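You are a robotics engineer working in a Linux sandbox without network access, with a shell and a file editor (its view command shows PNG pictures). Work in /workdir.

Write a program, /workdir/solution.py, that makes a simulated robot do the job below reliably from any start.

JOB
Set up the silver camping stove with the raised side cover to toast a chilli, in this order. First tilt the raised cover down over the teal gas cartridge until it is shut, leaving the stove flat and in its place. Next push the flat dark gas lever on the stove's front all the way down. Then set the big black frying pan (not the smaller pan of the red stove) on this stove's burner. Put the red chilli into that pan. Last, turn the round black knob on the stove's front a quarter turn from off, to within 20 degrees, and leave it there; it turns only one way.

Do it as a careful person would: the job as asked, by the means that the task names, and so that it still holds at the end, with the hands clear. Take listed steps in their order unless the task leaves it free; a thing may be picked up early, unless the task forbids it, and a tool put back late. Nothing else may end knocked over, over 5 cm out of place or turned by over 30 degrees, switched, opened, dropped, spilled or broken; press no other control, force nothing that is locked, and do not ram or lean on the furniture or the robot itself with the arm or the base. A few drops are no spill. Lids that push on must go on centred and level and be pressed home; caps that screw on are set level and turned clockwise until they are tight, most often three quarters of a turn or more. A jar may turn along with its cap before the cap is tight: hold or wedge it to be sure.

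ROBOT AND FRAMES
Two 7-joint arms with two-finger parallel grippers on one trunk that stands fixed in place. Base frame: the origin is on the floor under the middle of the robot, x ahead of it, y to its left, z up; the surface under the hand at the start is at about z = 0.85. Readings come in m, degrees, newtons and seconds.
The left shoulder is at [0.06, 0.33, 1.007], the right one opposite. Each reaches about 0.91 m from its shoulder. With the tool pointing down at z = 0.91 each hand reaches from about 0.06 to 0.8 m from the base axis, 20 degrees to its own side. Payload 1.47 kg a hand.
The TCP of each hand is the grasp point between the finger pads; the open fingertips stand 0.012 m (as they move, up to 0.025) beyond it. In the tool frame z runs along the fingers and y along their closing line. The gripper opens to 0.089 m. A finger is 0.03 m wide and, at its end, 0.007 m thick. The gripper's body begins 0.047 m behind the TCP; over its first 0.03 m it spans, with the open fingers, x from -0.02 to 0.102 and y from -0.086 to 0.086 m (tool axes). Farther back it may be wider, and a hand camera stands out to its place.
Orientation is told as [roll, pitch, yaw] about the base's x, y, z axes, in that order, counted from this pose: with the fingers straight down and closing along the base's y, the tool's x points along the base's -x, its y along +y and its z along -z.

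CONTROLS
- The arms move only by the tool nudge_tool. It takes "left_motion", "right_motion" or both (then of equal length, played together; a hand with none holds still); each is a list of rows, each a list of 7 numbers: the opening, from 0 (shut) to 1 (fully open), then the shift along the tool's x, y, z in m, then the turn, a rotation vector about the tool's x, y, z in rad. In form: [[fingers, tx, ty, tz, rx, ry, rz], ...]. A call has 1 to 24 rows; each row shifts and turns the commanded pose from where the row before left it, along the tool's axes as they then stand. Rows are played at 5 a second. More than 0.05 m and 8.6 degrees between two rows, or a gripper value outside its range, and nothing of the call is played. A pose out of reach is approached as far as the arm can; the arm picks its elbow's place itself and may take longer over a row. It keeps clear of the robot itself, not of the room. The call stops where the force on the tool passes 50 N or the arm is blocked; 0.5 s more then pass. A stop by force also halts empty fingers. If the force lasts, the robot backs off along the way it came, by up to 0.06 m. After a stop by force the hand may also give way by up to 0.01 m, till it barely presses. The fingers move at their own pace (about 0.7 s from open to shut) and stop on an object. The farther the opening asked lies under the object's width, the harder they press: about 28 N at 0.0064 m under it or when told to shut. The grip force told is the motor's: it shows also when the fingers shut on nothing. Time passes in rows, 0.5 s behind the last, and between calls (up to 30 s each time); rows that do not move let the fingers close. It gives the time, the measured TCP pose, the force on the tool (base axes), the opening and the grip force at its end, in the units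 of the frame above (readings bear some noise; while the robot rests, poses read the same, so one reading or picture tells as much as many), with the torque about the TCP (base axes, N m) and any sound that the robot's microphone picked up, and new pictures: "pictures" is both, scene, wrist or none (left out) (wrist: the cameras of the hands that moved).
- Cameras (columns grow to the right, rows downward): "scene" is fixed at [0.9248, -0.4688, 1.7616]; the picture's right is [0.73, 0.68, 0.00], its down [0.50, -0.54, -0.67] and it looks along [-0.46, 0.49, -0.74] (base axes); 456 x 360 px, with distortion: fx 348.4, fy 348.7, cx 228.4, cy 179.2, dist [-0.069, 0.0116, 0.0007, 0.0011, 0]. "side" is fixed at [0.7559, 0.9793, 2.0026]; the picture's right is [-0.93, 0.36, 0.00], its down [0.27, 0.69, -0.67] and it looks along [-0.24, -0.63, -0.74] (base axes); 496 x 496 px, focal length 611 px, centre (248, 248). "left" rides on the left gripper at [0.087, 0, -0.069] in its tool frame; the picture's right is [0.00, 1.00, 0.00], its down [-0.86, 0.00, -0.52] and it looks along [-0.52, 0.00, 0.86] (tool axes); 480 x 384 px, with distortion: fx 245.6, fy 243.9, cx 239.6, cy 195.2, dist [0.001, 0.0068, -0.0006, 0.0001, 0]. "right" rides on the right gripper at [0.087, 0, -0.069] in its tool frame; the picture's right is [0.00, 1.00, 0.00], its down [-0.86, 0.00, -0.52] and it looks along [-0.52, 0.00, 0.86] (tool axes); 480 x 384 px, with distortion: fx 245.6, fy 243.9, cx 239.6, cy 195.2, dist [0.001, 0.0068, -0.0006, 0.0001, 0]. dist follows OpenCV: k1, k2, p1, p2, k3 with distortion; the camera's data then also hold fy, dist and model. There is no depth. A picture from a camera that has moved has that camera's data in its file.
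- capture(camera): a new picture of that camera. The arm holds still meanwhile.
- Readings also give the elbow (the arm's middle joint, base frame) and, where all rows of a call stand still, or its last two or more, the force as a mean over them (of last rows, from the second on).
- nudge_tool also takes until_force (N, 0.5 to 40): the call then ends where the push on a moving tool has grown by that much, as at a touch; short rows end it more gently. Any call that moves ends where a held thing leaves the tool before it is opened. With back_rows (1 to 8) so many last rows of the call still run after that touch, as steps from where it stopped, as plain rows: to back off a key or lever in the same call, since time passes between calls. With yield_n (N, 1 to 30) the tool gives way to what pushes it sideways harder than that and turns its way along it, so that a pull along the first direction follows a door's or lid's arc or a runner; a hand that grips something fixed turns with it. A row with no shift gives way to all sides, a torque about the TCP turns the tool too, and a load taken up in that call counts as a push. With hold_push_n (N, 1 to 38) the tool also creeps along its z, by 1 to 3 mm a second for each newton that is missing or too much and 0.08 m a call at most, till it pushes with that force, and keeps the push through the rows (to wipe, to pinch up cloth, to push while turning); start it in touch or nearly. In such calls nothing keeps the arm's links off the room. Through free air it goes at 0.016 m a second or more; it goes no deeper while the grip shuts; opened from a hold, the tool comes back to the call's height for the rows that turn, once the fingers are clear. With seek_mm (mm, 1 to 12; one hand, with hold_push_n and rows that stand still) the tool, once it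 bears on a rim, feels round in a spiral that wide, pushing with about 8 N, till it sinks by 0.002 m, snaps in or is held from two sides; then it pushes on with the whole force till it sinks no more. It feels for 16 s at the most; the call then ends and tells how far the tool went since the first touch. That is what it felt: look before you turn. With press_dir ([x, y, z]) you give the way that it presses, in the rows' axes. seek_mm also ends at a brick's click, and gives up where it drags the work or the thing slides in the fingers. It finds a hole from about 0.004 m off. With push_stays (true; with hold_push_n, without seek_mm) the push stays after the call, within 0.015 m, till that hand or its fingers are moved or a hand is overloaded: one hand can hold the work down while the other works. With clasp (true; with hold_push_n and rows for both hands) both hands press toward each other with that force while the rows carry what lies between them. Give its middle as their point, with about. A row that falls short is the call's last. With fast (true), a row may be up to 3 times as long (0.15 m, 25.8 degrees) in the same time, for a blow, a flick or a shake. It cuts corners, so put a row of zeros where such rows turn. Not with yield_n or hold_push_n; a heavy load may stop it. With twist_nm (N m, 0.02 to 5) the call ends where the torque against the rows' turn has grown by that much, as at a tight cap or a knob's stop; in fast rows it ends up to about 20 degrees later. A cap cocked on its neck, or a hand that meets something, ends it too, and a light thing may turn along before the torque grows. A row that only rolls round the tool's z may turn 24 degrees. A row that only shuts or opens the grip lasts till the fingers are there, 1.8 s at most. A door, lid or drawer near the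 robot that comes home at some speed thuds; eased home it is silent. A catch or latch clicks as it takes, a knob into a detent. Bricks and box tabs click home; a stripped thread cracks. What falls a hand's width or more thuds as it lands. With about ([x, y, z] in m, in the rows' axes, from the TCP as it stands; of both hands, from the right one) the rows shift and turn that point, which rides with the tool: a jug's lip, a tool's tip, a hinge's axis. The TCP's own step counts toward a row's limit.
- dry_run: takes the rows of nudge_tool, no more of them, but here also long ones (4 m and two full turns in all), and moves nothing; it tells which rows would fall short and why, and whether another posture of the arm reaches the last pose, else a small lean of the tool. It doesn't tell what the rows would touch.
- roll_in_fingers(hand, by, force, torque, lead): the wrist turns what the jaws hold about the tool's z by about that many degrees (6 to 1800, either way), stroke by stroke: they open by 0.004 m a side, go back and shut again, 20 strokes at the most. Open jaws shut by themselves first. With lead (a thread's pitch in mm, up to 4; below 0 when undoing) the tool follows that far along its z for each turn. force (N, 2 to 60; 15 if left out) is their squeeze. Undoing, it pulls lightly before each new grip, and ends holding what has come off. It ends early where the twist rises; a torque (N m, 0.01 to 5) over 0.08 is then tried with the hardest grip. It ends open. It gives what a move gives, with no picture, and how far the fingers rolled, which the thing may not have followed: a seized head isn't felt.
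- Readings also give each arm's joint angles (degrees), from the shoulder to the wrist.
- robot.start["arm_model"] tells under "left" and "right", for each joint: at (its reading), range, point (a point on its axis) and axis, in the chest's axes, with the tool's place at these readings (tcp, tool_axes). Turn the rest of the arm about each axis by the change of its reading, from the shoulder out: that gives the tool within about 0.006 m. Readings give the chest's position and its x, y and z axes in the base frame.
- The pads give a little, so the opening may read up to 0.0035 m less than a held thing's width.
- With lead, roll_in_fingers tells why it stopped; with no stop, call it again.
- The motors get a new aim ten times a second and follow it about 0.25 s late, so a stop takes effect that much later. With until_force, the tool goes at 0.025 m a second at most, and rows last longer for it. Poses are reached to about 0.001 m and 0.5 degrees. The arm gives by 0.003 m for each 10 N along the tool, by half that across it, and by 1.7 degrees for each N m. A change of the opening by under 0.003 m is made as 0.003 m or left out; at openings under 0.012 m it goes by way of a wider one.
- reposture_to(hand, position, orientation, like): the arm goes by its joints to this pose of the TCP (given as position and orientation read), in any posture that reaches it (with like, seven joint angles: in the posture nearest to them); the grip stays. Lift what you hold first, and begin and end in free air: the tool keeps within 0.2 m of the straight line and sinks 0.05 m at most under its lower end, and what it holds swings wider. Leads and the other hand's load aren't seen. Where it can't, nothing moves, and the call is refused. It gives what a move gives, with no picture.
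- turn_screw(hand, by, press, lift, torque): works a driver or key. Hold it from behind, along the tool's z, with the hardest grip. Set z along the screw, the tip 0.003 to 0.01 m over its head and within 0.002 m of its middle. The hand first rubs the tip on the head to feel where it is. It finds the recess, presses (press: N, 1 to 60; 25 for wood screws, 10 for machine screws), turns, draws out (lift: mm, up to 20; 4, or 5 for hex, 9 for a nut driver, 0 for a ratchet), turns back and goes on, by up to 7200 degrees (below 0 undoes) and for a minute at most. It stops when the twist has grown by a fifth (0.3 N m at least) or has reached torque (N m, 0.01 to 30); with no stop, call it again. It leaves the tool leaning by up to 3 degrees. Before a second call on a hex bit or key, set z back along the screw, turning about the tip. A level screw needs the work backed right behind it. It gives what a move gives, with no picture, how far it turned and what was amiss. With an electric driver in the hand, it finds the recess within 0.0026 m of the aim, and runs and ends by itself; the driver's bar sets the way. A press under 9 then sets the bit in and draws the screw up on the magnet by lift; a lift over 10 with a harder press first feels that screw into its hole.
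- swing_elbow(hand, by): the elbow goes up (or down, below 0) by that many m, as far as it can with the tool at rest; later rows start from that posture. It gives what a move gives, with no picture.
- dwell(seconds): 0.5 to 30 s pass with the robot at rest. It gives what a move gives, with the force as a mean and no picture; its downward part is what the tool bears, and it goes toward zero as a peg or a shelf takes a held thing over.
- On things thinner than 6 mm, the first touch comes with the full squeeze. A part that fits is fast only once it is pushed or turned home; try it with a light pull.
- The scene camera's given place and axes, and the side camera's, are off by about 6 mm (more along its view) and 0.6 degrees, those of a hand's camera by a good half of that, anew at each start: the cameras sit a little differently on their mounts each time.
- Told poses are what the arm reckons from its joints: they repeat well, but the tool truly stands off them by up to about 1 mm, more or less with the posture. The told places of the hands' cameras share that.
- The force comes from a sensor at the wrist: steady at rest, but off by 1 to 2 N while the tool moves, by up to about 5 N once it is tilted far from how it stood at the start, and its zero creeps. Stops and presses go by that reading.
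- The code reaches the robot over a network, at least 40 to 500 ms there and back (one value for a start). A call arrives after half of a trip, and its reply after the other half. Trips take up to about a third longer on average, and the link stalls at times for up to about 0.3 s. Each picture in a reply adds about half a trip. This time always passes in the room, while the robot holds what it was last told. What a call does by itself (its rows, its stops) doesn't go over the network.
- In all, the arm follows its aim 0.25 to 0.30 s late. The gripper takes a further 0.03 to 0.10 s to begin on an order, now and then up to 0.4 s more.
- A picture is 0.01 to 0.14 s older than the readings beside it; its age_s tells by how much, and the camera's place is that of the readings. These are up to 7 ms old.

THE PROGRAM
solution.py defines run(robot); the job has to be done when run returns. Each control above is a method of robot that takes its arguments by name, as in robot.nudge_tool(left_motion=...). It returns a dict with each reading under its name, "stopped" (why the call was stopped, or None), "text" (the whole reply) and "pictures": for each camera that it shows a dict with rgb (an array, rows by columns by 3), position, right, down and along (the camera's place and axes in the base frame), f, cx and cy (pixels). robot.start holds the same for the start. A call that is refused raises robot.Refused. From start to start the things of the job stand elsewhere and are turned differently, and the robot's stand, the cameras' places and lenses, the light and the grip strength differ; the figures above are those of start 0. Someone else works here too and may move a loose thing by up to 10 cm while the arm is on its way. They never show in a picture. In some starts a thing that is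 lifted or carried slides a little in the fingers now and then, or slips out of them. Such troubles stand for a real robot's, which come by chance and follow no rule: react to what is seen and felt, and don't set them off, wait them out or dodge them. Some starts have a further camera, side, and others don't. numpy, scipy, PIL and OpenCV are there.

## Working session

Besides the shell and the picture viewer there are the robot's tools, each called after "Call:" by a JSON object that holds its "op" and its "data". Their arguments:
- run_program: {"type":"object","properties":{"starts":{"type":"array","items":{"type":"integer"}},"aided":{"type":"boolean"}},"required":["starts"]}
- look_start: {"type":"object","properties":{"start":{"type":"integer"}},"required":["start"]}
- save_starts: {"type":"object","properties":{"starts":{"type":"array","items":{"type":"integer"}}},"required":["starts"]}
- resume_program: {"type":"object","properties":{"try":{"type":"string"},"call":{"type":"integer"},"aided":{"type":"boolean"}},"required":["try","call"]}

Start 0 reads:
t: 0.0
left_position: [0.3774, 0.1029, 1.2367]
left_orientation: [0.0, 0.0, -0.1]
left_force: [0.0, 0.0, 0.0]
left_ft_torque: [0.0, 0.0, 0.0]
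left_finger_gap: 0.0888
left_grip_force: 0.0
left_joint angles: [32.8, -7.8, 2.4, 79.9, 0.3, 107.9, -144.8]
left_elbow: [0.0688, 0.3221, 1.3041]
right_position: [0.3488, -0.178, 1.1595]
right_orientation: [0.0, 0.0, 0.0]
right_force: [0.0, 0.0, 0.0]
right_ft_torque: [0.0, 0.0, 0.0]
right_finger_gap: 0.0888
right_grip_force: 0.1
right_joint angles: [67.1, -30.5, -25.9, 109.7, -13.0, 98.1, -137.4]
right_elbow: [0.0391, -0.439, 1.283]
chest position: [0.0001, 0.0001, 1.0071]
chest axes: [[1.0, -0.0004, 0.0], [0.0004, 1.0, 0.0], [0.0, 0.0, 1.0]]
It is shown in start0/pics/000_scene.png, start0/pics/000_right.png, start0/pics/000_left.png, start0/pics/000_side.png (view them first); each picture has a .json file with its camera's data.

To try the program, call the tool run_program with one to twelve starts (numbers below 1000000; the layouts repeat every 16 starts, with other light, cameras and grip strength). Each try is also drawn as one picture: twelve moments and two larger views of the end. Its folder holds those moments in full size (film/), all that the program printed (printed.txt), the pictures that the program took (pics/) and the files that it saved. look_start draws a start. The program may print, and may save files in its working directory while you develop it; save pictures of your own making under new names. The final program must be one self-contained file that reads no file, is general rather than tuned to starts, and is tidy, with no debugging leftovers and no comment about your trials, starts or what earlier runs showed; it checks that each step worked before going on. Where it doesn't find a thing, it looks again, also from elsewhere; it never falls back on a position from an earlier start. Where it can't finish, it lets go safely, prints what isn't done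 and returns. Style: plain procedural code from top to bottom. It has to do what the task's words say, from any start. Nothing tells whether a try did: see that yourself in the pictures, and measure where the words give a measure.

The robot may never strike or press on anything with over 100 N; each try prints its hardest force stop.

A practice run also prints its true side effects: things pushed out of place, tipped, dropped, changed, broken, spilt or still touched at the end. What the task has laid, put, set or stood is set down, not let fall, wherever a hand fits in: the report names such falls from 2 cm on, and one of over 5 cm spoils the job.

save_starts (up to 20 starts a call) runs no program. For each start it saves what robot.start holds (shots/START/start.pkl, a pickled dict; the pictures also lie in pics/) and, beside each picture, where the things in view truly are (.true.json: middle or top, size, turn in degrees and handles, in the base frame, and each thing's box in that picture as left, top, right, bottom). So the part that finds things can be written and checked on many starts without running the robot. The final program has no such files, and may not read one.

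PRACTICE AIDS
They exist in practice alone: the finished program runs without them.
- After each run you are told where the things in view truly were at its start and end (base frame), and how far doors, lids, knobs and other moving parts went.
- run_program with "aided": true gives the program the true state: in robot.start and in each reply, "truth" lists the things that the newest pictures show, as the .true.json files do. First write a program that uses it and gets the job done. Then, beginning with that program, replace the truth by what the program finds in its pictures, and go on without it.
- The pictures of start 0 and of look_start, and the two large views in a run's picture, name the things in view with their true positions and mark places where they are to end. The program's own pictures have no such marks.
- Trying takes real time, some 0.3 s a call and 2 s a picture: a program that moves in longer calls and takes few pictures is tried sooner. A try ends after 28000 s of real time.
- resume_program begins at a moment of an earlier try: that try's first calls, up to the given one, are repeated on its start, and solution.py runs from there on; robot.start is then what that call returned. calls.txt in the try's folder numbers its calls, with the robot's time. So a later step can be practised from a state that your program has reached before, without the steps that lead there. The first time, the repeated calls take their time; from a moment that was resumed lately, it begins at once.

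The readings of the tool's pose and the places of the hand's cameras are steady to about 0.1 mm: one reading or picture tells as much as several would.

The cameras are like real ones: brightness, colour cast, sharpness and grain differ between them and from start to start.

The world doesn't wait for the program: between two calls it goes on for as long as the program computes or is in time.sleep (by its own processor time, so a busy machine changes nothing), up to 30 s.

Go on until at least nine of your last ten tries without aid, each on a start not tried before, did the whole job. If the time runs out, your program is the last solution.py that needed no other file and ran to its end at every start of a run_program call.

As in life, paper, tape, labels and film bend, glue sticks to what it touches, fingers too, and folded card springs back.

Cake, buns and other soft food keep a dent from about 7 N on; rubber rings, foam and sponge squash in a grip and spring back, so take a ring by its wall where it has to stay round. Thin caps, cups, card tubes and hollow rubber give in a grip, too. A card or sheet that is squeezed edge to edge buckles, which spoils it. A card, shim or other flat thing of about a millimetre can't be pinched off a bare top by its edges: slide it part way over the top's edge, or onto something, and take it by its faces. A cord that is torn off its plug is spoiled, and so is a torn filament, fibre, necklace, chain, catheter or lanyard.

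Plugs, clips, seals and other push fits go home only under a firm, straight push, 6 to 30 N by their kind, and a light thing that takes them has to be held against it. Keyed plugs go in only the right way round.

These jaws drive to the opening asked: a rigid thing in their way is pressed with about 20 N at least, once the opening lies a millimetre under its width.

```bash
cd /workdir; ls -laR . | head -50; cat start0/pics/*.json; nproc; free -g; python3 -c "import cv2, scipy, numpy; print(cv2.__version__, scipy.__version__, numpy.__version__)"; pip list 2>/dev/null
```

```text
.:
total 16
drwxr-xr-x  4 agent agent 4096 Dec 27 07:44 .
drwxr-xr-x 22 root  root  4096 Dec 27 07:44 ..
drwxr-xr-x  2 agent agent 4096 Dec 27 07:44 pics
drwxr-xr-x  3 agent agent 4096 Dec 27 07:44 start0

./pics:
total 8
drwxr-xr-x 2 agent agent 4096 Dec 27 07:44 .
drwxr-xr-x 4 agent agent 4096 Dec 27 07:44 ..

./start0:
total 12
drwxr-xr-x 3 agent agent 4096 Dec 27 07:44 .
drwxr-xr-x 4 agent agent 4096 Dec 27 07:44 ..
drwxr-xr-x 2 agent agent 4096 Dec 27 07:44 pics

./start0/pics:
total 1232
drwxr-xr-x 2 agent agent   4096 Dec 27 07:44 .
drwxr-xr-x 3 agent agent   4096 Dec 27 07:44 ..
-rw-r--r-- 1 agent agent    272 Jan  1  1970 000_left.json
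-rw-r--r-- 1 agent agent 300592 Jan  1  1970 000_left.png
-rw-r--r-- 1 agent agent    271 Jan  1  1970 000_right.json
-rw-r--r-- 1 agent agent 254343 Jan  1  1970 000_right.png
-rw-r--r-- 1 agent agent    273 Jan  1  1970 000_scene.json
-rw-r--r-- 1 agent agent 285576 Jan  1  1970 000_scene.png
-rw-r--r-- 1 agent agent    198 Jan  1  1970 000_side.json
-rw-r--r-- 1 agent agent 387190 Jan  1  1970 000_side.png
{"position": [0.2922, 0.1035, 1.3054], "right": [0.0026, 1.0, 0.0028], "down": [0.8556, -0.0037, 0.5176], "along": [0.5176, 0.0011, -0.8556], "f": 245.6, "cx": 239.6, "cy": 195.2, "fy": 243.9, "dist": [0.001, 0.0068, -0.0006, 0.0001, 0], "model": "radial", "age_s": 0.039}{"position": [0.2617, -0.1784, 1.2289], "right": [0.0015, 1.0, 0.0017], "down": [0.8554, -0.0021, 0.518], "along": [0.518, 0.0007, -0.8554], "f": 245.6, "cx": 239.6, "cy": 195.2, "fy": 243.9, "dist": [0.001, 0.0068, -0.0006, 0.0001, 0], "model": "radial", "age_s": 0.031}{"position": [0.9248, -0.4688, 1.7616], "right": [0.7322, 0.6811, 0.0], "down": [0.5033, -0.5411, -0.6738], "along": [-0.4589, 0.4933, -0.739], "f": 348.4, "cx": 228.4, "cy": 179.2, "fy": 348.7, "dist": [-0.069, 0.0116, 0.0007, 0.0011, 0], "model": "radial", "age_s": 0.02}{"position": [0.7559, 0.9793, 2.0026], "right": [-0.9338, 0.3579, 0.0], "down": [0.2657, 0.6934, -0.6698], "along": [-0.2397, -0.6255, -0.7425], "f": 611.1, "cx": 248.0, "cy": 248.0, "age_s": 0.044}2
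               total        used        free      shared  buff/cache   available
Mem:               3           0           3           0           0           3
Swap:              0           0           0
4.12.0 1.16.1 2.3.5
```

View /workdir/start0/pics/000_scene.png

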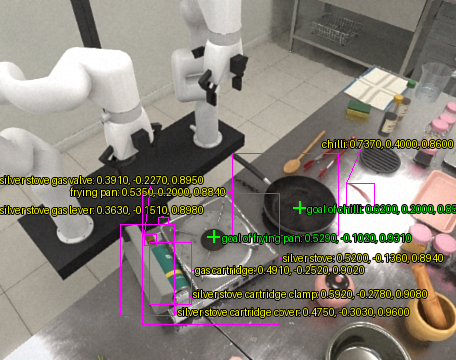

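View /workdir/start0/pics/000_side.png

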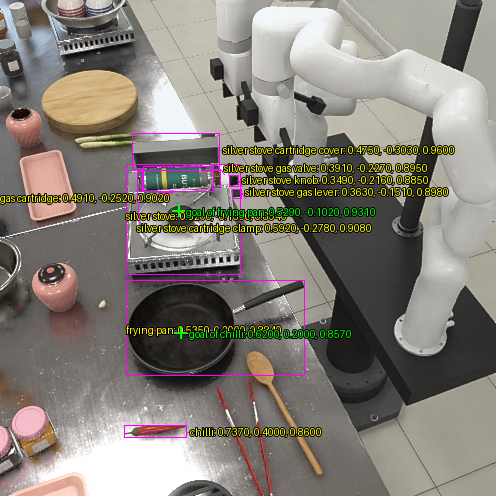

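View /workdir/start0/pics/000_left.png

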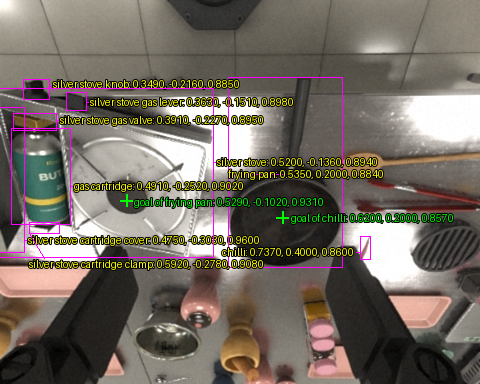

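View /workdir/start0/pics/000_right.png

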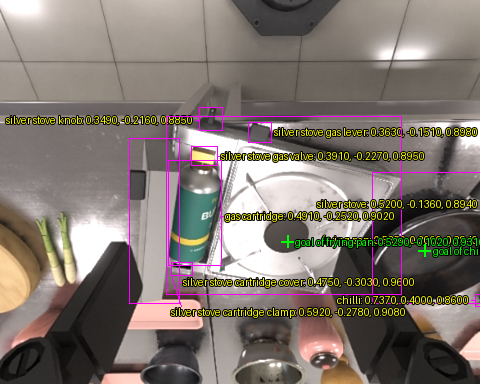

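Call:
{"op": "save_starts", "data": {"starts": [0,1,2,3,4,5,6,7,8,9,10,11,12,13,14,15]}}

```text
shots/0: start.pkl, pics/000_scene.true.json, pics/000_right.true.json, pics/000_left.true.json, pics/000_side.true.json
shots/1: start.pkl, pics/000_scene.true.json, pics/000_right.true.json, pics/000_left.true.json, pics/000_side.true.json
shots/2: start.pkl, pics/000_scene.true.json, pics/000_right.true.json, pics/000_left.true.json, pics/000_side.true.json
shots/3: start.pkl, pics/000_scene.true.json, pics/000_right.true.json, pics/000_left.true.json, pics/000_side.true.json
shots/4: start.pkl, pics/000_scene.true.json, pics/000_right.true.json, pics/000_left.true.json, pics/000_side.true.json
shots/5: start.pkl, pics/000_scene.true.json, pics/000_right.true.json, pics/000_left.true.json, pics/000_side.true.json
shots/6: start.pkl, pics/000_scene.true.json, pics/000_right.true.json, pics/000_left.true.json, pics/000_side.true.json
shots/7: start.pkl, pics/000_scene.true.json, pics/000_right.true.json, pics/000_left.true.json, pics/000_side.true.json
shots/8: start.pkl, pics/000_scene.true.json, pics/000_right.true.json, pics/000_left.true.json, pics/000_side.true.json
shots/9: start.pkl, pics/000_scene.true.json, pics/000_right.true.json, pics/000_left.true.json, pics/000_side.true.json
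shots/10: start.pkl, pics/000_scene.true.json, pics/000_right.true.json, pics/000_left.true.json, pics/000_side.true.json
shots/11: start.pkl, pics/000_scene.true.json, pics/000_right.true.json, pics/000_left.true.json, pics/000_side.true.json
shots/12: start.pkl, pics/000_scene.true.json, pics/000_right.true.json, pics/000_left.true.json, pics/000_side.true.json
shots/13: start.pkl, pics/000_scene.true.json, pics/000_right.true.json, pics/000_left.true.json, pics/000_side.true.json
shots/14: start.pkl, pics/000_scene.true.json, pics/000_right.true.json, pics/000_left.true.json, pics/000_side.true.json
shots/15: start.pkl, pics/000_scene.true.json, pics/000_right.true.json, pics/000_left.true.json, pics/000_side.true.json
```

```bash
cd /workdir; ls -R shots/0 shots/1; cat shots/0/pics/000_scene.true.json; echo; cat shots/0/pics/000_right.true.json; python3 -c "
import pickle
s=pickle.load(open('shots/0/start.pkl','rb'))
for k,v in s.items():
    if k=='pictures':
        for c,p in v.items(): print(c,{a:(b if a!='rgb' else b.shape) for a,b in p.items()})
    else: print(k,':',v)
"
```

```text
shots/0:
pics
start.pkl

shots/0/pics:
000_left.json
000_left.png
000_left.true.json
000_right.json
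000_right.png
000_right.true.json
000_scene.json
000_scene.png
000_scene.true.json
000_side.json
000_side.png
000_side.true.json

shots/1:
pics
start.pkl

shots/1/pics:
000_left.json
000_left.png
000_left.true.json
000_right.json
000_right.png
000_right.true.json
000_scene.json
000_scene.png
000_scene.true.json
000_side.json
000_side.png
000_side.true.json
{"time_s": 0.0, "things": [{"name": "silver stove cartridge cover", "centre": [0.475, -0.303, 0.96], "handles": [[0.39, -0.287, 0.997]], "moves": "turns", "axis": [0.97, -0.25, 0.0], "pivot": [0.479, -0.297, 0.91], "now": 70.1, "shut_open": [0.0, 110.0], "box": [120, 224, 174, 315]}, {"name": "silver stove gas lever", "centre": [0.363, -0.151, 0.898], "handles": [[0.361, -0.15, 0.898]], "moves": "slides", "axis": [0.0, 0.0, -1.0], "now": 0.0, "shut_open": [0.0, 0.022], "box": [158, 217, 168, 224]}, {"name": "frying pan", "centre": [0.535, 0.2, 0.884], "size": [0.411, 0.24, 0.069], "yaw": 180.0, "tilt": 0, "foot_top_z": [0.85, 0.919], "box": [232, 153, 338, 235]}, {"name": "silver stove ring", "top": [0.529, -0.102, 0.931], "size": [0.17, 0.17], "yaw": 166.0}, {"name": "chilli", "centre": [0.737, 0.4, 0.86], "size": [0.123, 0.018, 0.02], "yaw": -13.0, "tilt": 0, "foot_top_z": [0.85, 0.87], "box": [346, 183, 374, 206]}, {"name": "silver stove knob", "centre": [0.349, -0.216, 0.885], "handles": [[0.343, -0.215, 0.885]], "moves": "turns", "axis": [-0.97, 0.25, 0.0], "pivot": [0.359, -0.219, 0.885], "now": 0.0, "shut_open": [0.0, 140.0]}, {"name": "silver stove", "centre": [0.52, -0.136, 0.894], "size": [0.27, 0.33, 0.089], "yaw": 166.0, "tilt": 0, "foot_top_z": [0.85, 0.939], "box": [142, 193, 279, 324]}, {"name": "silver stove gas valve", "centre": [0.391, -0.227, 0.895], "moves": "slides", "axis": [0.97, -0.25, 0.0], "now":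 0.0, "shut_open": [0.0, 0.011], "box": [144, 234, 156, 245]}, {"name": "gas cartridge", "centre": [0.491, -0.252, 0.902], "size": [0.066, 0.066, 0.183], "yaw": -24.0, "tilt": 90, "foot_top_z": [0.869, 0.935], "box": [149, 242, 191, 304]}, {"name": "silver stove cartridge clamp", "centre": [0.592, -0.278, 0.908], "moves": "slides", "axis": [-0.97, 0.25, 0.0], "now": 0.0, "shut_open": [0.0, 0.012], "box": [174, 289, 189, 304]}]}
{"time_s": 0.0, "things": [{"name": "silver stove cartridge cover", "centre": [0.475, -0.303, 0.96], "handles": [[0.39, -0.287, 0.997]], "moves": "turns", "axis": [0.97, -0.25, 0.0], "pivot": [0.479, -0.297, 0.91], "now": 70.1, "shut_open": [0.0, 110.0], "box": [129, 138, 179, 303]}, {"name": "silver stove gas lever", "centre": [0.363, -0.151, 0.898], "handles": [[0.361, -0.15, 0.898]], "moves": "slides", "axis": [0.0, 0.0, -1.0], "now": 0.0, "shut_open": [0.0, 0.022], "box": [248, 122, 271, 142]}, {"name": "frying pan", "centre": [0.535, 0.2, 0.884], "size": [0.411, 0.24, 0.069], "yaw": 180.0, "tilt": 0, "foot_top_z": [0.85, 0.919], "box": [372, 172, 487, 303]}, {"name": "silver stove ring", "top": [0.529, -0.102, 0.931], "size": [0.17, 0.17], "yaw": 166.0}, {"name": "chilli", "centre": [0.737, 0.4, 0.86], "size": [0.123, 0.018, 0.02], "yaw": -13.0, "tilt": 0, "foot_top_z": [0.85, 0.87], "box": [475, 294, 487, 306]}, {"name": "silver stove knob", "centre": [0.349, -0.216, 0.885], "handles": [[0.343, -0.215, 0.885]], "moves": "turns", "axis": [-0.97, 0.25, 0.0], "pivot": [0.359, -0.219, 0.885], "now": 0.0, "shut_open": [0.0, 140.0], "box": [199, 107, 222, 130]}, {"name": "silver stove", "centre": [0.52, -0.136, 0.894], "size": [0.27, 0.33, 0.089], "yaw": 166.0, "tilt": 0, "foot_top_z": [0.85, 0.939], "box": [166, 116, 401, 294]}, {"name": "silver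 stove gas valve", "centre": [0.391, -0.227, 0.895], "moves": "slides", "axis": [0.97, -0.25, 0.0], "now": 0.0, "shut_open": [0.0, 0.011], "box": [191, 146, 217, 165]}, {"name": "gas cartridge", "centre": [0.491, -0.252, 0.902], "size": [0.066, 0.066, 0.183], "yaw": -24.0, "tilt": 90, "foot_top_z": [0.869, 0.935], "box": [168, 160, 221, 265]}, {"name": "silver stove cartridge clamp", "centre": [0.592, -0.278, 0.908], "moves": "slides", "axis": [-0.97, 0.25, 0.0], "now": 0.0, "shut_open": [0.0, 0.012], "box": [171, 262, 192, 275]}]}stopped : None
text : t: 0.0
left_position: [0.3774, 0.1029, 1.2367]
left_orientation: [0.0, 0.0, -0.1]
left_force: [0.0, 0.0, 0.0]
left_ft_torque: [0.0, 0.0, 0.0]
left_finger_gap: 0.0888
left_grip_force: 0.0
left_joint angles: [32.8, -7.8, 2.4, 79.9, 0.3, 107.9, -144.8]
left_elbow: [0.0688, 0.3221, 1.3041]
right_position: [0.3488, -0.178, 1.1595]
right_orientation: [0.0, 0.0, 0.0]
right_force: [0.0, 0.0, 0.0]
right_ft_torque: [0.0, 0.0, 0.0]
right_finger_gap: 0.0888
right_grip_force: 0.1
right_joint angles: [67.1, -30.5, -25.9, 109.7, -13.0, 98.1, -137.4]
right_elbow: [0.0391, -0.439, 1.283]
chest position: [0.0001, 0.0001, 1.0071]
chest axes: [[1.0, -0.0004, 0.0], [0.0004, 1.0, 0.0], [0.0, 0.0, 1.0]]
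t : 0.0
left_position : [0.3774, 0.1029, 1.2367]
left_orientation : [0.0, 0.0, -0.1]
left_force : [0.0, 0.0, 0.0]
left_ft_torque : [0.0, 0.0, 0.0]
left_finger_gap : 0.0888
left_grip_force : 0.0
left_joint angles : [32.8, -7.8, 2.4, 79.9, 0.3, 107.9, -144.8]
left_elbow : [0.0688, 0.3221, 1.3041]
right_position : [0.3488, -0.178, 1.1595]
right_orientation : [0.0, 0.0, 0.0]
right_force : [0.0, 0.0, 0.0]
right_ft_torque : [0.0, 0.0, 0.0]
right_finger_gap : 0.0888
right_grip_force : 0.1
right_joint angles : [67.1, -30.5, -25.9, 109.7, -13.0, 98.1, -137.4]
right_elbow : [0.0391, -0.439, 1.283]
chest position : [0.0001, 0.0001, 1.0071]
chest axes : [[1.0, -0.0004, 0.0], [0.0004, 1.0, 0.0], [0.0, 0.0, 1.0]]
scene {'position': array([ 0.9248, -0.4688,  1.7616]), 'right': array([0.7322, 0.6811, 0.    ]), 'down': array([ 0.5033, -0.5411, -0.6738]), 'along': array([-0.4589,  0.4933, -0.739 ]), 'f': 348.4, 'cx': 228.4, 'cy': 179.2, 'fy': 348.7, 'dist': array([-0.069 ,  0.0116,  0.0007,  0.0011,  0.    ]), 'model': 'radial', 'age_s': 0.02, 'rgb': (360, 456, 3)}
right {'position': array([ 0.2617, -0.1784,  1.2289]), 'right': array([0.0015, 1.    , 0.0017]), 'down': array([ 0.8554, -0.0021,  0.518 ]), 'along': array([ 5.180e-01,  7.000e-04, -8.554e-01]), 'f': 245.6, 'cx': 239.6, 'cy': 195.2, 'fy': 243.9, 'dist': array([ 0.001 ,  0.0068, -0.0006,  0.0001,  0.    ]), 'model': 'radial', 'age_s': 0.031, 'rgb': (384, 480, 3)}
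left {'position': array([0.2922, 0.1035, 1.3054]), 'right': array([0.0026, 1.    , 0.0028]), 'down': array([ 0.8556, -0.0037,  0.5176]), 'along': array([ 0.5176,  0.0011, -0.8556]), 'f': 245.6, 'cx': 239.6, 'cy': 195.2, 'fy': 243.9, 'dist': array([ 0.001 ,  0.0068, -0.0006,  0.0001,  0.    ]), 'model': 'radial', 'age_s': 0.039, 'rgb': (384, 480, 3)}
side {'position': array([0.7559, 0.9793, 2.0026]), 'right': array([-0.9338,  0.3579,  0.    ]), 'down': array([ 0.2657,  0.6934, -0.6698]), 'along': array([-0.2397, -0.6255, -0.7425]), 'f': 611.1, 'cx': 248.0, 'cy': 248.0, 'age_s': 0.044, 'rgb': (496, 496, 3)}
arm_model : {'left': {'at': [32.78, -7.82, 2.41, 79.93, 0.31, 107.92, -144.81], 'range': [[-175.0, 175.0], [-116.0, 118.0], [-175.0, 175.0], [-3.0, 181.0], [-175.0, 175.0], [-95.0, 178.0], [-175.0, 175.0]], 'point': [[0.06, 0.33, 0.0], [0.06, 0.33, 0.0], [0.0265, 0.3516, 0.2903], [0.069, 0.3216, 0.2974], [0.3154, 0.1467, 0.4763], [0.3154, 0.1467, 0.4763], [0.3775, 0.1029, 0.3793]], 'axis': [[0.0, 0.0, -1.0], [0.5414, 0.8408, 0.0], [0.1144, -0.0736, -0.9907], [0.5759, 0.8175, 0.0057], [-0.777, 0.5496, -0.307], [0.5773, 0.8165, 0.0005], [0.0002, -0.0008, 1.0]], 'slides': [False, False, False, False, False, False, False], 'tcp': [0.3774, 0.103, 0.2295], 'tool_axes': [[-1.0, 0.0013, 0.0002], [0.0013, 1.0, 0.0008], [-0.0002, 0.0008, -1.0]]}, 'right': {'at': [67.12, -30.53, -25.92, 109.66, -12.98, 98.08, -137.42], 'range': [[-175.0, 175.0], [-116.0, 118.0], [-175.0, 175.0], [-3.0, 181.0], [-175.0, 175.0], [-95.0, 178.0], [-175.0, 175.0]], 'point': [[0.06, -0.33, 0.0], [0.06, -0.33, 0.0], [0.0021, -0.4671, 0.2524], [0.0391, -0.4386, 0.2764], [0.2928, -0.2292, 0.3993], [0.2928, -0.2292, 0.3993], [0.3488, -0.1779, 0.3023]], 'axis': [[0.0, 0.0, 1.0], [-0.9213, 0.3887, 0.0], [-0.1975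, -0.4681, 0.8613], [-0.6823, 0.6965, 0.2221], [0.7293, 0.6696, 0.1406], [-0.6763, 0.7366, -0.0004], [0.0003, -0.0003, -1.0]], 'slides': [False, False, False, False, False, False, False], 'tcp': [0.3489, -0.1779, 0.1525], 'tool_axes': [[-1.0, 0.0004, -0.0003], [0.0004, 1.0, -0.0003], [0.0003, -0.0003, -1.0]]}}
```

```bash
cd /workdir; mkdir -p tools view; cat > tools/dump.py <<'E'
import pickle, json, glob, numpy as np, sys
for i in map(int, sys.argv[1:]):
    s=pickle.load(open(f'shots/{i}/start.pkl','rb'))
    T={}
    for f in glob.glob(f'shots/{i}/pics/*.true.json'):
        for t in json.load(open(f))['things']: T[t['name']]=t
    print('---',i, list(s['pictures']), 'L',s['left_position'],s['left_orientation'],'R',s['right_position'],s['right_orientation'], 'chest', s['chest position'])
    for c,p in s['pictures'].items():
        if c in('scene','side'): print('   ',c,p['position'],p['along'],p['rgb'].shape,p['f'])
        elif c=='left': print('   ',c,p['rgb'].shape,p['f'])
    for n,t in T.items():
        if n in ('silver stove gas valve','silver stove cartridge clamp','gas cartridge'): continue
        print('   ',n,{k:v for k,v in t.items() if k in('centre','top','size','yaw','now','pivot','foot_top_z','tilt')})
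E
python3 tools/dump.py $(seq 0 15)
```

```text
--- 0 ['scene', 'right', 'left', 'side'] L [0.3774, 0.1029, 1.2367] [0.0, 0.0, -0.1] R [0.3488, -0.178, 1.1595] [0.0, 0.0, 0.0] chest [0.0001, 0.0001, 1.0071]
    scene [ 0.9248 -0.4688  1.7616] [-0.4589  0.4933 -0.739 ] (360, 456, 3) 348.4
    left (384, 480, 3) 245.6
    side [0.7559 0.9793 2.0026] [-0.2397 -0.6255 -0.7425] (496, 496, 3) 611.1
    silver stove cartridge cover {'centre': [0.475, -0.303, 0.96], 'pivot': [0.479, -0.297, 0.91], 'now': 70.1}
    silver stove gas lever {'centre': [0.363, -0.151, 0.898], 'now': 0.0}
    frying pan {'centre': [0.535, 0.2, 0.884], 'size': [0.411, 0.24, 0.069], 'yaw': 180.0, 'tilt': 0, 'foot_top_z': [0.85, 0.919]}
    silver stove ring {'top': [0.529, -0.102, 0.931], 'size': [0.17, 0.17], 'yaw': 166.0}
    chilli {'centre': [0.737, 0.4, 0.86], 'size': [0.123, 0.018, 0.02], 'yaw': -13.0, 'tilt': 0, 'foot_top_z': [0.85, 0.87]}
    silver stove knob {'centre': [0.349, -0.216, 0.885], 'pivot': [0.359, -0.219, 0.885], 'now': 0.0}
    silver stove {'centre': [0.52, -0.136, 0.894], 'size': [0.27, 0.33, 0.089], 'yaw': 166.0, 'tilt': 0, 'foot_top_z': [0.85, 0.939]}
--- 1 ['scene', 'right', 'left', 'side'] L [0.3596, 0.1544, 1.2023] [0.0, 0.0, -0.1] R [0.3288, -0.2114, 1.2339] [0.0, 0.0, 0.0] chest [0.0, -0.0, 1.007]
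    scene [ 0.5528 -0.4699  1.879 ] [-0.1112  0.5029 -0.8572] (360, 456, 3) 386.9
    left (384, 480, 3) 245.6
    side [0.5549 0.7862 1.7876] [-0.0124 -0.6513 -0.7587] (496, 496, 3) 486.4
    silver stove cartridge cover {'centre': [0.562, -0.266, 0.96], 'pivot': [0.565, -0.259, 0.91], 'now': 70.0}
    silver stove gas lever {'centre': [0.417, -0.146, 0.898], 'now': 0.0}
    frying pan {'centre': [0.485, 0.25, 0.884], 'size': [0.411, 0.24, 0.069], 'yaw': 180.0, 'tilt': 0, 'foot_top_z': [0.85, 0.919]}
    silver stove ring {'top': [0.565, -0.058, 0.931], 'size': [0.17, 0.17], 'yaw': 180.0}
    chilli {'centre': [0.759, 0.435, 0.86], 'size': [0.123, 0.018, 0.02], 'yaw': -148.0, 'tilt': 0, 'foot_top_z': [0.85, 0.87]}
    silver stove knob {'centre': [0.42, -0.213, 0.885], 'pivot': [0.43, -0.213, 0.885], 'now': 0.0}
    silver stove {'centre': [0.565, -0.093, 0.894], 'size': [0.27, 0.33, 0.089], 'yaw': 180.0, 'tilt': 0, 'foot_top_z': [0.85, 0.939]}
--- 2 ['scene', 'right', 'left', 'side'] L [0.3571, 0.1605, 1.1655] [0.0, 0.0, 0.0] R [0.3624, -0.1486, 1.1705] [0.0, 0.0, -0.1] chest [0.0, -0.0, 1.0068]
    scene [ 0.9128 -0.2316  1.8463] [-0.4674  0.3314 -0.8195] (360, 456, 3) 340.9
    left (384, 480, 3) 245.6
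    side [0.8161 0.7494 1.685 ] [-0.3417 -0.6095 -0.7154] (496, 496, 3) 462.7
    silver stove cartridge cover {'centre': [0.477, -0.219, 0.96], 'pivot': [0.479, -0.212, 0.91], 'now': 70.1}
    silver stove gas lever {'centre': [0.323, -0.11, 0.898], 'now': 0.0}
    frying pan {'centre': [0.485, 0.3, 0.884], 'size': [0.411, 0.24, 0.069], 'yaw': 180.0, 'tilt': 0, 'foot_top_z': [0.85, 0.919]}
    silver stove ring {'top': [0.464, -0.011, 0.931], 'size': [0.17, 0.17], 'yaw': -176.0}
    chilli {'centre': [0.783, 0.348, 0.86], 'size': [0.123, 0.018, 0.02], 'yaw': -16.0, 'tilt': 0, 'foot_top_z': [0.85, 0.87]}
    silver stove knob {'centre': [0.331, -0.176, 0.885], 'pivot': [0.341, -0.175, 0.885], 'now': 0.0}
    silver stove {'centre': [0.467, -0.046, 0.894], 'size': [0.27, 0.33, 0.089], 'yaw': -176.0, 'tilt': 0, 'foot_top_z': [0.85, 0.939]}
--- 3 ['scene', 'right', 'left', 'side'] L [0.3161, 0.0519, 1.232] [0.1, 0.0, 0.0] R [0.2984, -0.6517, 1.1939] [0.1, 0.1, 0.0] chest [-0.0, 0.0, 1.0069]
    scene [ 0.6172 -1.0904  2.0856] [-0.1643  0.7102 -0.6846] (360, 456, 3) 447.8
    left (384, 480, 3) 245.6
    side [ 1.005  -0.4483  1.8716] [-0.5867  0.2998 -0.7523] (496, 496, 3) 340.9
    silver stove cartridge cover {'centre': [0.512, -0.316, 0.96], 'pivot': [0.515, -0.309, 0.91], 'now': 70.0}
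    silver stove gas lever {'centre': [0.367, -0.196, 0.898], 'now': 0.0}
    frying pan {'centre': [0.435, 0.2, 0.884], 'size': [0.411, 0.24, 0.069], 'yaw': 180.0, 'tilt': 0, 'foot_top_z': [0.85, 0.919]}
    silver stove ring {'top': [0.515, -0.108, 0.931], 'size': [0.17, 0.17], 'yaw': 180.0}
    chilli {'centre': [0.587, 0.462, 0.86], 'size': [0.123, 0.018, 0.02], 'yaw': -140.0, 'tilt': 0, 'foot_top_z': [0.85, 0.87]}
    silver stove knob {'centre': [0.37, -0.263, 0.885], 'pivot': [0.38, -0.263, 0.885], 'now': 0.0}
    silver stove {'centre': [0.515, -0.143, 0.894], 'size': [0.27, 0.33, 0.089], 'yaw': 180.0, 'tilt': 0, 'foot_top_z': [0.85, 0.939]}
    chopping block {'centre': [0.538, -0.755, 0.87], 'size': [0.3, 0.3, 0.04], 'yaw': 180.0, 'tilt': 0, 'foot_top_z': [0.85, 0.89]}
    lemongrass stalk {'centre': [0.52, -0.529, 0.858], 'size': [0.19, 0.019, 0.018], 'yaw': 167.0, 'tilt': 1, 'foot_top_z': [0.846, 0.869]}
--- 4 ['scene', 'right', 'left', 'side'] L [0.3716, 0.1238, 1.1818] [0.0, 0.0, -0.1] R [0.3471, -0.1818, 1.1508] [0.0, 0.0, -0.1] chest [-0.0001, 0.0, 1.0068]
    scene [0.8953 1.1168 1.8501] [-0.3323 -0.684  -0.6494] (360, 456, 3) 406.5
    left (384, 480, 3) 245.6
    side [ 0.2189 -1.2081  2.2339] [ 0.037   0.7303 -0.6822] (496, 496, 3) 681.4
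    silver stove cartridge cover {'centre': [0.469, -0.261, 0.96], 'pivot': [0.472, -0.255, 0.91], 'now': 70.1}
    silver stove gas lever {'centre': [0.342, -0.122, 0.898], 'now': 0.0}
    frying pan {'centre': [0.485, 0.25, 0.884], 'size': [0.411, 0.24, 0.069], 'yaw': 180.0, 'tilt': 0, 'foot_top_z': [0.85, 0.919]}
    silver stove ring {'top': [0.501, -0.056, 0.931], 'size': [0.17, 0.17], 'yaw': 172.0}
    chilli {'centre': [0.701, 0.473, 0.86], 'size': [0.123, 0.018, 0.02], 'yaw': 38.0, 'tilt': 0, 'foot_top_z': [0.85, 0.87]}
    silver stove knob {'centre': [0.335, -0.188, 0.885], 'pivot': [0.345, -0.19, 0.885], 'now': 0.0}
    silver stove {'centre': [0.496, -0.09, 0.894], 'size': [0.27, 0.33, 0.089], 'yaw': 172.0, 'tilt': 0, 'foot_top_z': [0.85, 0.939]}
--- 5 ['scene', 'right', 'left', 'side'] L [0.3718, 0.1222, 1.1793] [0.0, 0.0, -0.1] R [0.3281, -0.6276, 1.1613] [0.0, 0.0, 0.0] chest [0.0001, 0.0, 1.0069]
    scene [ 0.5426 -0.7856  1.9145] [-0.0465  0.6668 -0.7438] (360, 456, 3) 447.8
    left (384, 480, 3) 245.6
    side [ 1.2769 -0.3385  1.735 ] [-0.7219  0.228  -0.6533] (496, 496, 3) 353.2
    silver stove cartridge cover {'centre': [0.612, -0.266, 0.96], 'pivot': [0.615, -0.259, 0.91], 'now': 70.0}
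    silver stove gas lever {'centre': [0.467, -0.146, 0.898], 'now': 0.0}
    frying pan {'centre': [0.535, 0.25, 0.884], 'size': [0.411, 0.24, 0.069], 'yaw': 180.0, 'tilt': 0, 'foot_top_z': [0.85, 0.919]}
    silver stove ring {'top': [0.615, -0.058, 0.931], 'size': [0.17, 0.17], 'yaw': 180.0}
    chilli {'centre': [0.791, 0.324, 0.86], 'size': [0.123, 0.018, 0.02], 'yaw': 101.0, 'tilt': 0, 'foot_top_z': [0.85, 0.87]}
    silver stove knob {'centre': [0.47, -0.213, 0.885], 'pivot': [0.48, -0.213, 0.885], 'now': 0.0}
    silver stove {'centre': [0.615, -0.093, 0.894], 'size': [0.27, 0.33, 0.089], 'yaw': 180.0, 'tilt': 0, 'foot_top_z': [0.85, 0.939]}
    chopping block {'centre': [0.638, -0.705, 0.87], 'size': [0.3, 0.3, 0.04], 'yaw': 180.0, 'tilt': 0, 'foot_top_z': [0.85, 0.89]}
--- 6 ['scene', 'right', 'left', 'side'] L [0.3761, 0.1078, 1.1543] [0.1, 0.0, -0.1] R [0.3313, -0.6246, 1.174] [0.0, 0.0, 0.0] chest [-0.0001, -0.0, 1.0074]
    scene [ 0.5937 -0.8092  1.9213] [-0.1111  0.6781 -0.7266] (360, 456, 3) 447.8
    left (384, 480, 3) 245.6
    side [ 1.1639 -0.2293  1.9209] [-0.59    0.1582 -0.7917] (496, 496, 3) 340.5
    silver stove cartridge cover {'centre': [0.562, -0.266, 0.96], 'pivot': [0.565, -0.259, 0.91], 'now': 70.0}
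    silver stove gas lever {'centre': [0.417, -0.146, 0.898], 'now': 0.0}
    frying pan {'centre': [0.485, 0.25, 0.884], 'size': [0.411, 0.24, 0.069], 'yaw': 180.0, 'tilt': 0, 'foot_top_z': [0.85, 0.919]}
    silver stove ring {'top': [0.565, -0.058, 0.931], 'size': [0.17, 0.17], 'yaw': 180.0}
    chilli {'centre': [0.784, 0.422, 0.86], 'size': [0.123, 0.018, 0.02], 'yaw': 8.0, 'tilt': 0, 'foot_top_z': [0.85, 0.87]}
    silver stove knob {'centre': [0.42, -0.213, 0.885], 'pivot': [0.43, -0.213, 0.885], 'now': 0.0}
    silver stove {'centre': [0.565, -0.093, 0.894], 'size': [0.27, 0.33, 0.089], 'yaw': 180.0, 'tilt': 0, 'foot_top_z': [0.85, 0.939]}
    chopping block {'centre': [0.588, -0.705, 0.87], 'size': [0.3, 0.3, 0.04], 'yaw': 180.0, 'tilt': 0, 'foot_top_z': [0.85, 0.89]}
    lemongrass stalk {'centre': [0.569, -0.479, 0.858], 'size': [0.19, 0.019, 0.018], 'yaw': 167.0, 'tilt': 1, 'foot_top_z': [0.846, 0.869]}
--- 7 ['scene', 'right', 'left', 'side'] L [0.3585, 0.1572, 1.1887] [0.0, 0.0, 0.0] R [0.3327, -0.6233, 1.1324] [0.0, 0.0, 0.0] chest [0.0, -0.0002, 1.007]
    scene [ 0.5855 -0.7078  1.9827] [-0.1501  0.6052 -0.7818] (360, 456, 3) 447.8
    left (384, 480, 3) 245.6
    side [ 1.1734 -0.4503  2.2628] [-0.5209  0.2844 -0.8049] (496, 496, 3) 466.6
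    silver stove cartridge cover {'centre': [0.492, -0.266, 0.96], 'pivot': [0.495, -0.259, 0.91], 'now': 70.1}
    silver stove gas lever {'centre': [0.351, -0.14, 0.898], 'now': 0.0}
    frying pan {'centre': [0.435, 0.25, 0.884], 'size': [0.411, 0.24, 0.069], 'yaw': 180.0, 'tilt': 0, 'foot_top_z': [0.85, 0.919]}
    silver stove ring {'top': [0.503, -0.058, 0.931], 'size': [0.17, 0.17], 'yaw': 178.0}
    chilli {'centre': [0.733, 0.462, 0.86], 'size': [0.123, 0.018, 0.02], 'yaw': -83.0, 'tilt': 0, 'foot_top_z': [0.85, 0.87]}
    silver stove knob {'centre': [0.351, -0.207, 0.885], 'pivot': [0.362, -0.207, 0.885], 'now': 0.0}
    silver stove {'centre': [0.501, -0.093, 0.894], 'size': [0.27, 0.33, 0.089], 'yaw': 178.0, 'tilt': 0, 'foot_top_z': [0.85, 0.939]}
    chopping block {'centre': [0.538, -0.705, 0.87], 'size': [0.3, 0.3, 0.04], 'yaw': 180.0, 'tilt': 0, 'foot_top_z': [0.85, 0.89]}
    lemongrass stalk {'centre': [0.519, -0.479, 0.858], 'size': [0.19, 0.019, 0.018], 'yaw': 167.0, 'tilt': 1, 'foot_top_z': [0.846, 0.869]}
--- 8 ['scene', 'right', 'left', 'side'] L [0.3773, 0.1043, 1.1654] [0.1, 0.0, -0.1] R [0.3356, -0.6199, 1.165] [0.0, -0.1, -0.2] chest [-0.0001, -0.0, 1.0069]
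    scene [ 0.6857 -1.2547  1.8745] [-0.1732  0.812  -0.5574] (360, 456, 3) 447.8
    left (384, 480, 3) 245.6
    side [0.5426 0.9114 1.6818] [-0.0783 -0.7168 -0.6929] (496, 496, 3) 455.0
    silver stove cartridge cover {'centre': [0.562, -0.266, 0.96], 'pivot': [0.565, -0.259, 0.91], 'now': 70.0}
    silver stove gas lever {'centre': [0.417, -0.146, 0.898], 'now': 0.0}
    frying pan {'centre': [0.485, 0.25, 0.884], 'size': [0.411, 0.24, 0.069], 'yaw': 180.0, 'tilt': 0, 'foot_top_z': [0.85, 0.919]}
    silver stove ring {'top': [0.565, -0.058, 0.931], 'size': [0.17, 0.17], 'yaw': 180.0}
    chilli {'centre': [0.68, 0.526, 0.86], 'size': [0.123, 0.018, 0.02], 'yaw': -10.0, 'tilt': 0, 'foot_top_z': [0.85, 0.87]}
    silver stove knob {'centre': [0.42, -0.213, 0.885], 'pivot': [0.43, -0.213, 0.885], 'now': 0.0}
    silver stove {'centre': [0.565, -0.093, 0.894], 'size': [0.27, 0.33, 0.089], 'yaw': 180.0, 'tilt': 0, 'foot_top_z': [0.85, 0.939]}
    chopping block {'centre': [0.588, -0.705, 0.87], 'size': [0.3, 0.3, 0.04], 'yaw': 180.0, 'tilt': 0, 'foot_top_z': [0.85, 0.89]}
    lemongrass stalk {'centre': [0.569, -0.479, 0.858], 'size': [0.19, 0.019, 0.018], 'yaw': 167.0, 'tilt': 1, 'foot_top_z': [0.846, 0.869]}
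--- 9 ['scene', 'right', 'left', 'side'] L [0.3671, 0.136, 1.1382] [0.1, -0.1, 0.0] R [0.3538, -0.1674, 1.2137] [0.0, 0.0, 0.0] chest [-0.0001, 0.0001, 1.0069]
    scene [ 0.7735 -1.1687  2.2164] [-0.1939  0.6939 -0.6934] (360, 456, 3) 447.8
    left (384, 480, 3) 245.6
    side [ 0.6358 -0.5938  1.7521] [-0.2071  0.6142 -0.7615] (496, 496, 3) 431.6
    silver stove cartridge cover {'centre': [0.612, -0.266, 0.96], 'pivot': [0.615, -0.259, 0.91], 'now': 70.0}
    silver stove gas lever {'centre': [0.467, -0.146, 0.898], 'now': 0.0}
    frying pan {'centre': [0.535, 0.25, 0.884], 'size': [0.411, 0.24, 0.069], 'yaw': 180.0, 'tilt': 0, 'foot_top_z': [0.85, 0.919]}
    silver stove ring {'top': [0.615, -0.058, 0.931], 'size': [0.17, 0.17], 'yaw': 180.0}
    chilli {'centre': [0.794, 0.469, 0.86], 'size': [0.123, 0.018, 0.02], 'yaw': -58.0, 'tilt': 0, 'foot_top_z': [0.85, 0.87]}
    silver stove knob {'centre': [0.47, -0.213, 0.885], 'pivot': [0.48, -0.213, 0.885], 'now': 0.0}
    silver stove {'centre': [0.615, -0.093, 0.894], 'size': [0.27, 0.33, 0.089], 'yaw': 180.0, 'tilt': 0, 'foot_top_z': [0.85, 0.939]}
--- 10 ['scene', 'right', 'left', 'side'] L [0.3741, 0.1149, 1.1777] [0.0, 0.0, -0.1] R [0.3429, -0.1892, 1.2062] [0.0, 0.0, -0.1] chest [0.0001, -0.0, 1.007]
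    scene [ 0.7062 -0.5687  1.7304] [-0.2908  0.5876 -0.7551] (360, 456, 3) 363.2
    left (384, 480, 3) 245.6
    side [0.4458 0.9168 1.6679] [ 0.0593 -0.752  -0.6565] (496, 496, 3) 499.1
    silver stove cartridge cover {'centre': [0.612, -0.277, 0.96], 'pivot': [0.615, -0.27, 0.91], 'now': 70.1}
    silver stove gas lever {'centre': [0.465, -0.159, 0.898], 'now': 0.0}
    frying pan {'centre': [0.535, 0.25, 0.884], 'size': [0.411, 0.24, 0.069], 'yaw': 180.0, 'tilt': 0, 'foot_top_z': [0.85, 0.919]}
    silver stove ring {'top': [0.613, -0.069, 0.931], 'size': [0.17, 0.17], 'yaw': -179.0}
    chilli {'centre': [0.714, 0.493, 0.86], 'size': [0.123, 0.018, 0.02], 'yaw': 26.0, 'tilt': 0, 'foot_top_z': [0.85, 0.87]}
    silver stove knob {'centre': [0.469, -0.226, 0.885], 'pivot': [0.479, -0.226, 0.885], 'now': 0.0}
    silver stove {'centre': [0.613, -0.104, 0.894], 'size': [0.27, 0.33, 0.089], 'yaw': -179.0, 'tilt': 0, 'foot_top_z': [0.85, 0.939]}
--- 11 ['scene', 'right', 'left', 'side'] L [0.3552, 0.1648, 1.2026] [0.0, 0.0, 0.0] R [0.335, -0.6214, 1.1746] [0.0, 0.0, 0.0] chest [0.0, 0.0001, 1.0069]
    scene [ 0.7942 -1.1909  1.9852] [-0.222   0.7527 -0.6198] (360, 456, 3) 447.8
    left (384, 480, 3) 245.6
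    side [0.8714 0.7677 1.7694] [-0.3467 -0.5531 -0.7576] (496, 496, 3) 389.3
    silver stove cartridge cover {'centre': [0.56, -0.272, 0.96], 'pivot': [0.563, -0.265, 0.91], 'now': 70.1}
    silver stove gas lever {'centre': [0.417, -0.15, 0.898], 'now': 0.0}
    frying pan {'centre': [0.585, 0.25, 0.884], 'size': [0.411, 0.24, 0.069], 'yaw': 180.0, 'tilt': 0, 'foot_top_z': [0.85, 0.919]}
    silver stove ring {'top': [0.566, -0.064, 0.931], 'size': [0.17, 0.17], 'yaw': 179.0}
    chilli {'centre': [0.779, 0.516, 0.86], 'size': [0.123, 0.018, 0.02], 'yaw': 179.0, 'tilt': 0, 'foot_top_z': [0.85, 0.87]}
    silver stove knob {'centre': [0.418, -0.217, 0.885], 'pivot': [0.429, -0.217, 0.885], 'now': 0.0}
    silver stove {'centre': [0.566, -0.099, 0.894], 'size': [0.27, 0.33, 0.089], 'yaw': 179.0, 'tilt': 0, 'foot_top_z': [0.85, 0.939]}
--- 12 ['scene', 'right', 'left', 'side'] L [0.3765, 0.1077, 1.2165] [0.0, 0.0, 0.0] R [0.3396, -0.1944, 1.2284] [0.0, 0.0, -0.1] chest [0.0001, -0.0, 1.0071]
    scene [ 0.6318 -0.5711  1.804 ] [-0.239   0.5517 -0.7991] (360, 456, 3) 366.6
    left (384, 480, 3) 245.6
    side [ 1.2445 -0.3275  2.0613] [-0.554   0.2973 -0.7776] (496, 496, 3) 558.0
    silver stove cartridge cover {'centre': [0.562, -0.316, 0.96], 'pivot': [0.565, -0.309, 0.91], 'now': 70.0}
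    silver stove gas lever {'centre': [0.417, -0.196, 0.898], 'now': 0.0}
    frying pan {'centre': [0.485, 0.2, 0.884], 'size': [0.411, 0.24, 0.069], 'yaw': 180.0, 'tilt': 0, 'foot_top_z': [0.85, 0.919]}
    silver stove ring {'top': [0.565, -0.108, 0.931], 'size': [0.17, 0.17], 'yaw': 180.0}
    chilli {'centre': [0.72, 0.454, 0.86], 'size': [0.123, 0.018, 0.02], 'yaw': -148.0, 'tilt': 0, 'foot_top_z': [0.85, 0.87]}
    silver stove knob {'centre': [0.42, -0.263, 0.885], 'pivot': [0.43, -0.263, 0.885], 'now': 0.0}
    silver stove {'centre': [0.565, -0.143, 0.894], 'size': [0.27, 0.33, 0.089], 'yaw': 180.0, 'tilt': 0, 'foot_top_z': [0.85, 0.939]}
--- 13 ['scene', 'right', 'left', 'side'] L [0.3813, 0.0899, 1.2016] [0.1, 0.1, 0.0] R [0.3579, -0.1589, 1.2174] [0.0, 0.0, 0.0] chest [0.0, 0.0002, 1.0071]
    scene [0.3648 0.9767 1.5575] [ 0.0434 -0.8098 -0.5852] (360, 456, 3) 376.4
    left (384, 480, 3) 245.6
    side [ 0.6655 -0.7751  1.9988] [-0.2571  0.6023 -0.7557] (496, 496, 3) 612.9
    silver stove cartridge cover {'centre': [0.512, -0.266, 0.96], 'pivot': [0.515, -0.259, 0.91], 'now': 70.0}
    silver stove gas lever {'centre': [0.367, -0.146, 0.898], 'now': 0.0}
    frying pan {'centre': [0.435, 0.25, 0.884], 'size': [0.411, 0.24, 0.069], 'yaw': 180.0, 'tilt': 0, 'foot_top_z': [0.85, 0.919]}
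    silver stove ring {'top': [0.515, -0.058, 0.931], 'size': [0.17, 0.17], 'yaw': 180.0}
    chilli {'centre': [0.632, 0.456, 0.86], 'size': [0.123, 0.018, 0.02], 'yaw': -122.0, 'tilt': 0, 'foot_top_z': [0.85, 0.87]}
    silver stove knob {'centre': [0.37, -0.213, 0.885], 'pivot': [0.38, -0.213, 0.885], 'now': 0.0}
    silver stove {'centre': [0.515, -0.093, 0.894], 'size': [0.27, 0.33, 0.089], 'yaw': 180.0, 'tilt': 0, 'foot_top_z': [0.85, 0.939]}
--- 14 ['scene', 'right', 'left', 'side'] L [0.3738, 0.117, 1.1994] [0.0, 0.0, 0.0] R [0.3079, -0.6447, 1.1601] [0.1, -0.1, 0.0] chest [0.0001, -0.0001, 1.0071]
    scene [ 1.4943 -0.3043  2.003 ] [-0.71    0.1556 -0.6867] (360, 456, 3) 391.3
    left (384, 480, 3) 245.6
    side [0.6007 0.7438 1.7734] [-0.0817 -0.621  -0.7795] (496, 496, 3) 429.3
    silver stove cartridge cover {'centre': [0.612, -0.316, 0.96], 'pivot': [0.615, -0.309, 0.91], 'now': 70.0}
    silver stove gas lever {'centre': [0.467, -0.196, 0.898], 'now': 0.0}
    frying pan {'centre': [0.535, 0.2, 0.884], 'size': [0.411, 0.24, 0.069], 'yaw': 180.0, 'tilt': 0, 'foot_top_z': [0.85, 0.919]}
    silver stove ring {'top': [0.615, -0.108, 0.931], 'size': [0.17, 0.17], 'yaw': 180.0}
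    chilli {'centre': [0.668, 0.443, 0.86], 'size': [0.123, 0.018, 0.02], 'yaw': -85.0, 'tilt': 0, 'foot_top_z': [0.85, 0.87]}
    silver stove knob {'centre': [0.47, -0.263, 0.885], 'pivot': [0.48, -0.263, 0.885], 'now': 0.0}
    silver stove {'centre': [0.615, -0.143, 0.894], 'size': [0.27, 0.33, 0.089], 'yaw': 180.0, 'tilt': 0, 'foot_top_z': [0.85, 0.939]}
--- 15 ['scene', 'right', 'left', 'side'] L [0.3806, 0.091, 1.21] [0.1, 0.0, -0.1] R [0.3365, -0.1999, 1.1606] [0.1, 0.1, -0.2] chest [-0.0, 0.0, 1.007]
    scene [ 0.5922 -0.7369  1.5469] [-0.271   0.7692 -0.5787] (360, 456, 3) 362.7
    left (384, 480, 3) 245.6
    side [ 0.939  -0.2163  1.8161] [-0.4644  0.3187 -0.8263] (496, 496, 3) 411.8
    silver stove cartridge cover {'centre': [0.512, -0.266, 0.96], 'pivot': [0.515, -0.259, 0.91], 'now': 70.0}
    silver stove gas lever {'centre': [0.367, -0.146, 0.898], 'now': 0.0}
    frying pan {'centre': [0.435, 0.25, 0.884], 'size': [0.411, 0.24, 0.069], 'yaw': 180.0, 'tilt': 0, 'foot_top_z': [0.85, 0.919]}
    silver stove ring {'top': [0.515, -0.058, 0.931], 'size': [0.17, 0.17], 'yaw': 180.0}
    chilli {'centre': [0.712, 0.441, 0.86], 'size': [0.123, 0.018, 0.02], 'yaw': -76.0, 'tilt': 0, 'foot_top_z': [0.85, 0.87]}
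    silver stove knob {'centre': [0.37, -0.213, 0.885], 'pivot': [0.38, -0.213, 0.885], 'now': 0.0}
    silver stove {'centre': [0.515, -0.093, 0.894], 'size': [0.27, 0.33, 0.089], 'yaw': 180.0, 'tilt': 0, 'foot_top_z': [0.85, 0.939]}
```

```bash
cd /workdir; cat > tools/mont.py <<'E'
import pickle, numpy as np, cv2, sys
cam=sys.argv[1]; out=sys.argv[2]; ids=list(map(int,sys.argv[3:]))
ims=[]
for i in ids:
    s=pickle.load(open(f'shots/{i}/start.pkl','rb'))
    im=s['pictures'][cam]['rgb'][:,:,::-1].copy() if cam in s['pictures'] else np.zeros((10,10,3),np.uint8)
    c=np.zeros((500,500,3),np.uint8) if cam in('side',) else np.zeros((390,490,3),np.uint8)
    h,w=min(im.shape[0],c.shape[0]),min(im.shape[1],c.shape[1]); c[:h,:w]=im[:h,:w]
    cv2.putText(c,str(i),(5,25),0,0.8,(0,255,255),2); ims.append(c)
while len(ims)%4: ims.append(ims[0]*0)
cv2.imwrite(out,np.vstack([np.hstack(ims[k:k+4]) for k in range(0,len(ims),4)]))
E
python3 tools/mont.py scene view/scene.png $(seq 0 15); python3 tools/mont.py side view/side.png $(seq 0 15); python3 tools/mont.py left view/left.png $(seq 0 15); python3 tools/mont.py right view/right.png $(seq 0 15)
```

```text
(no output)
```

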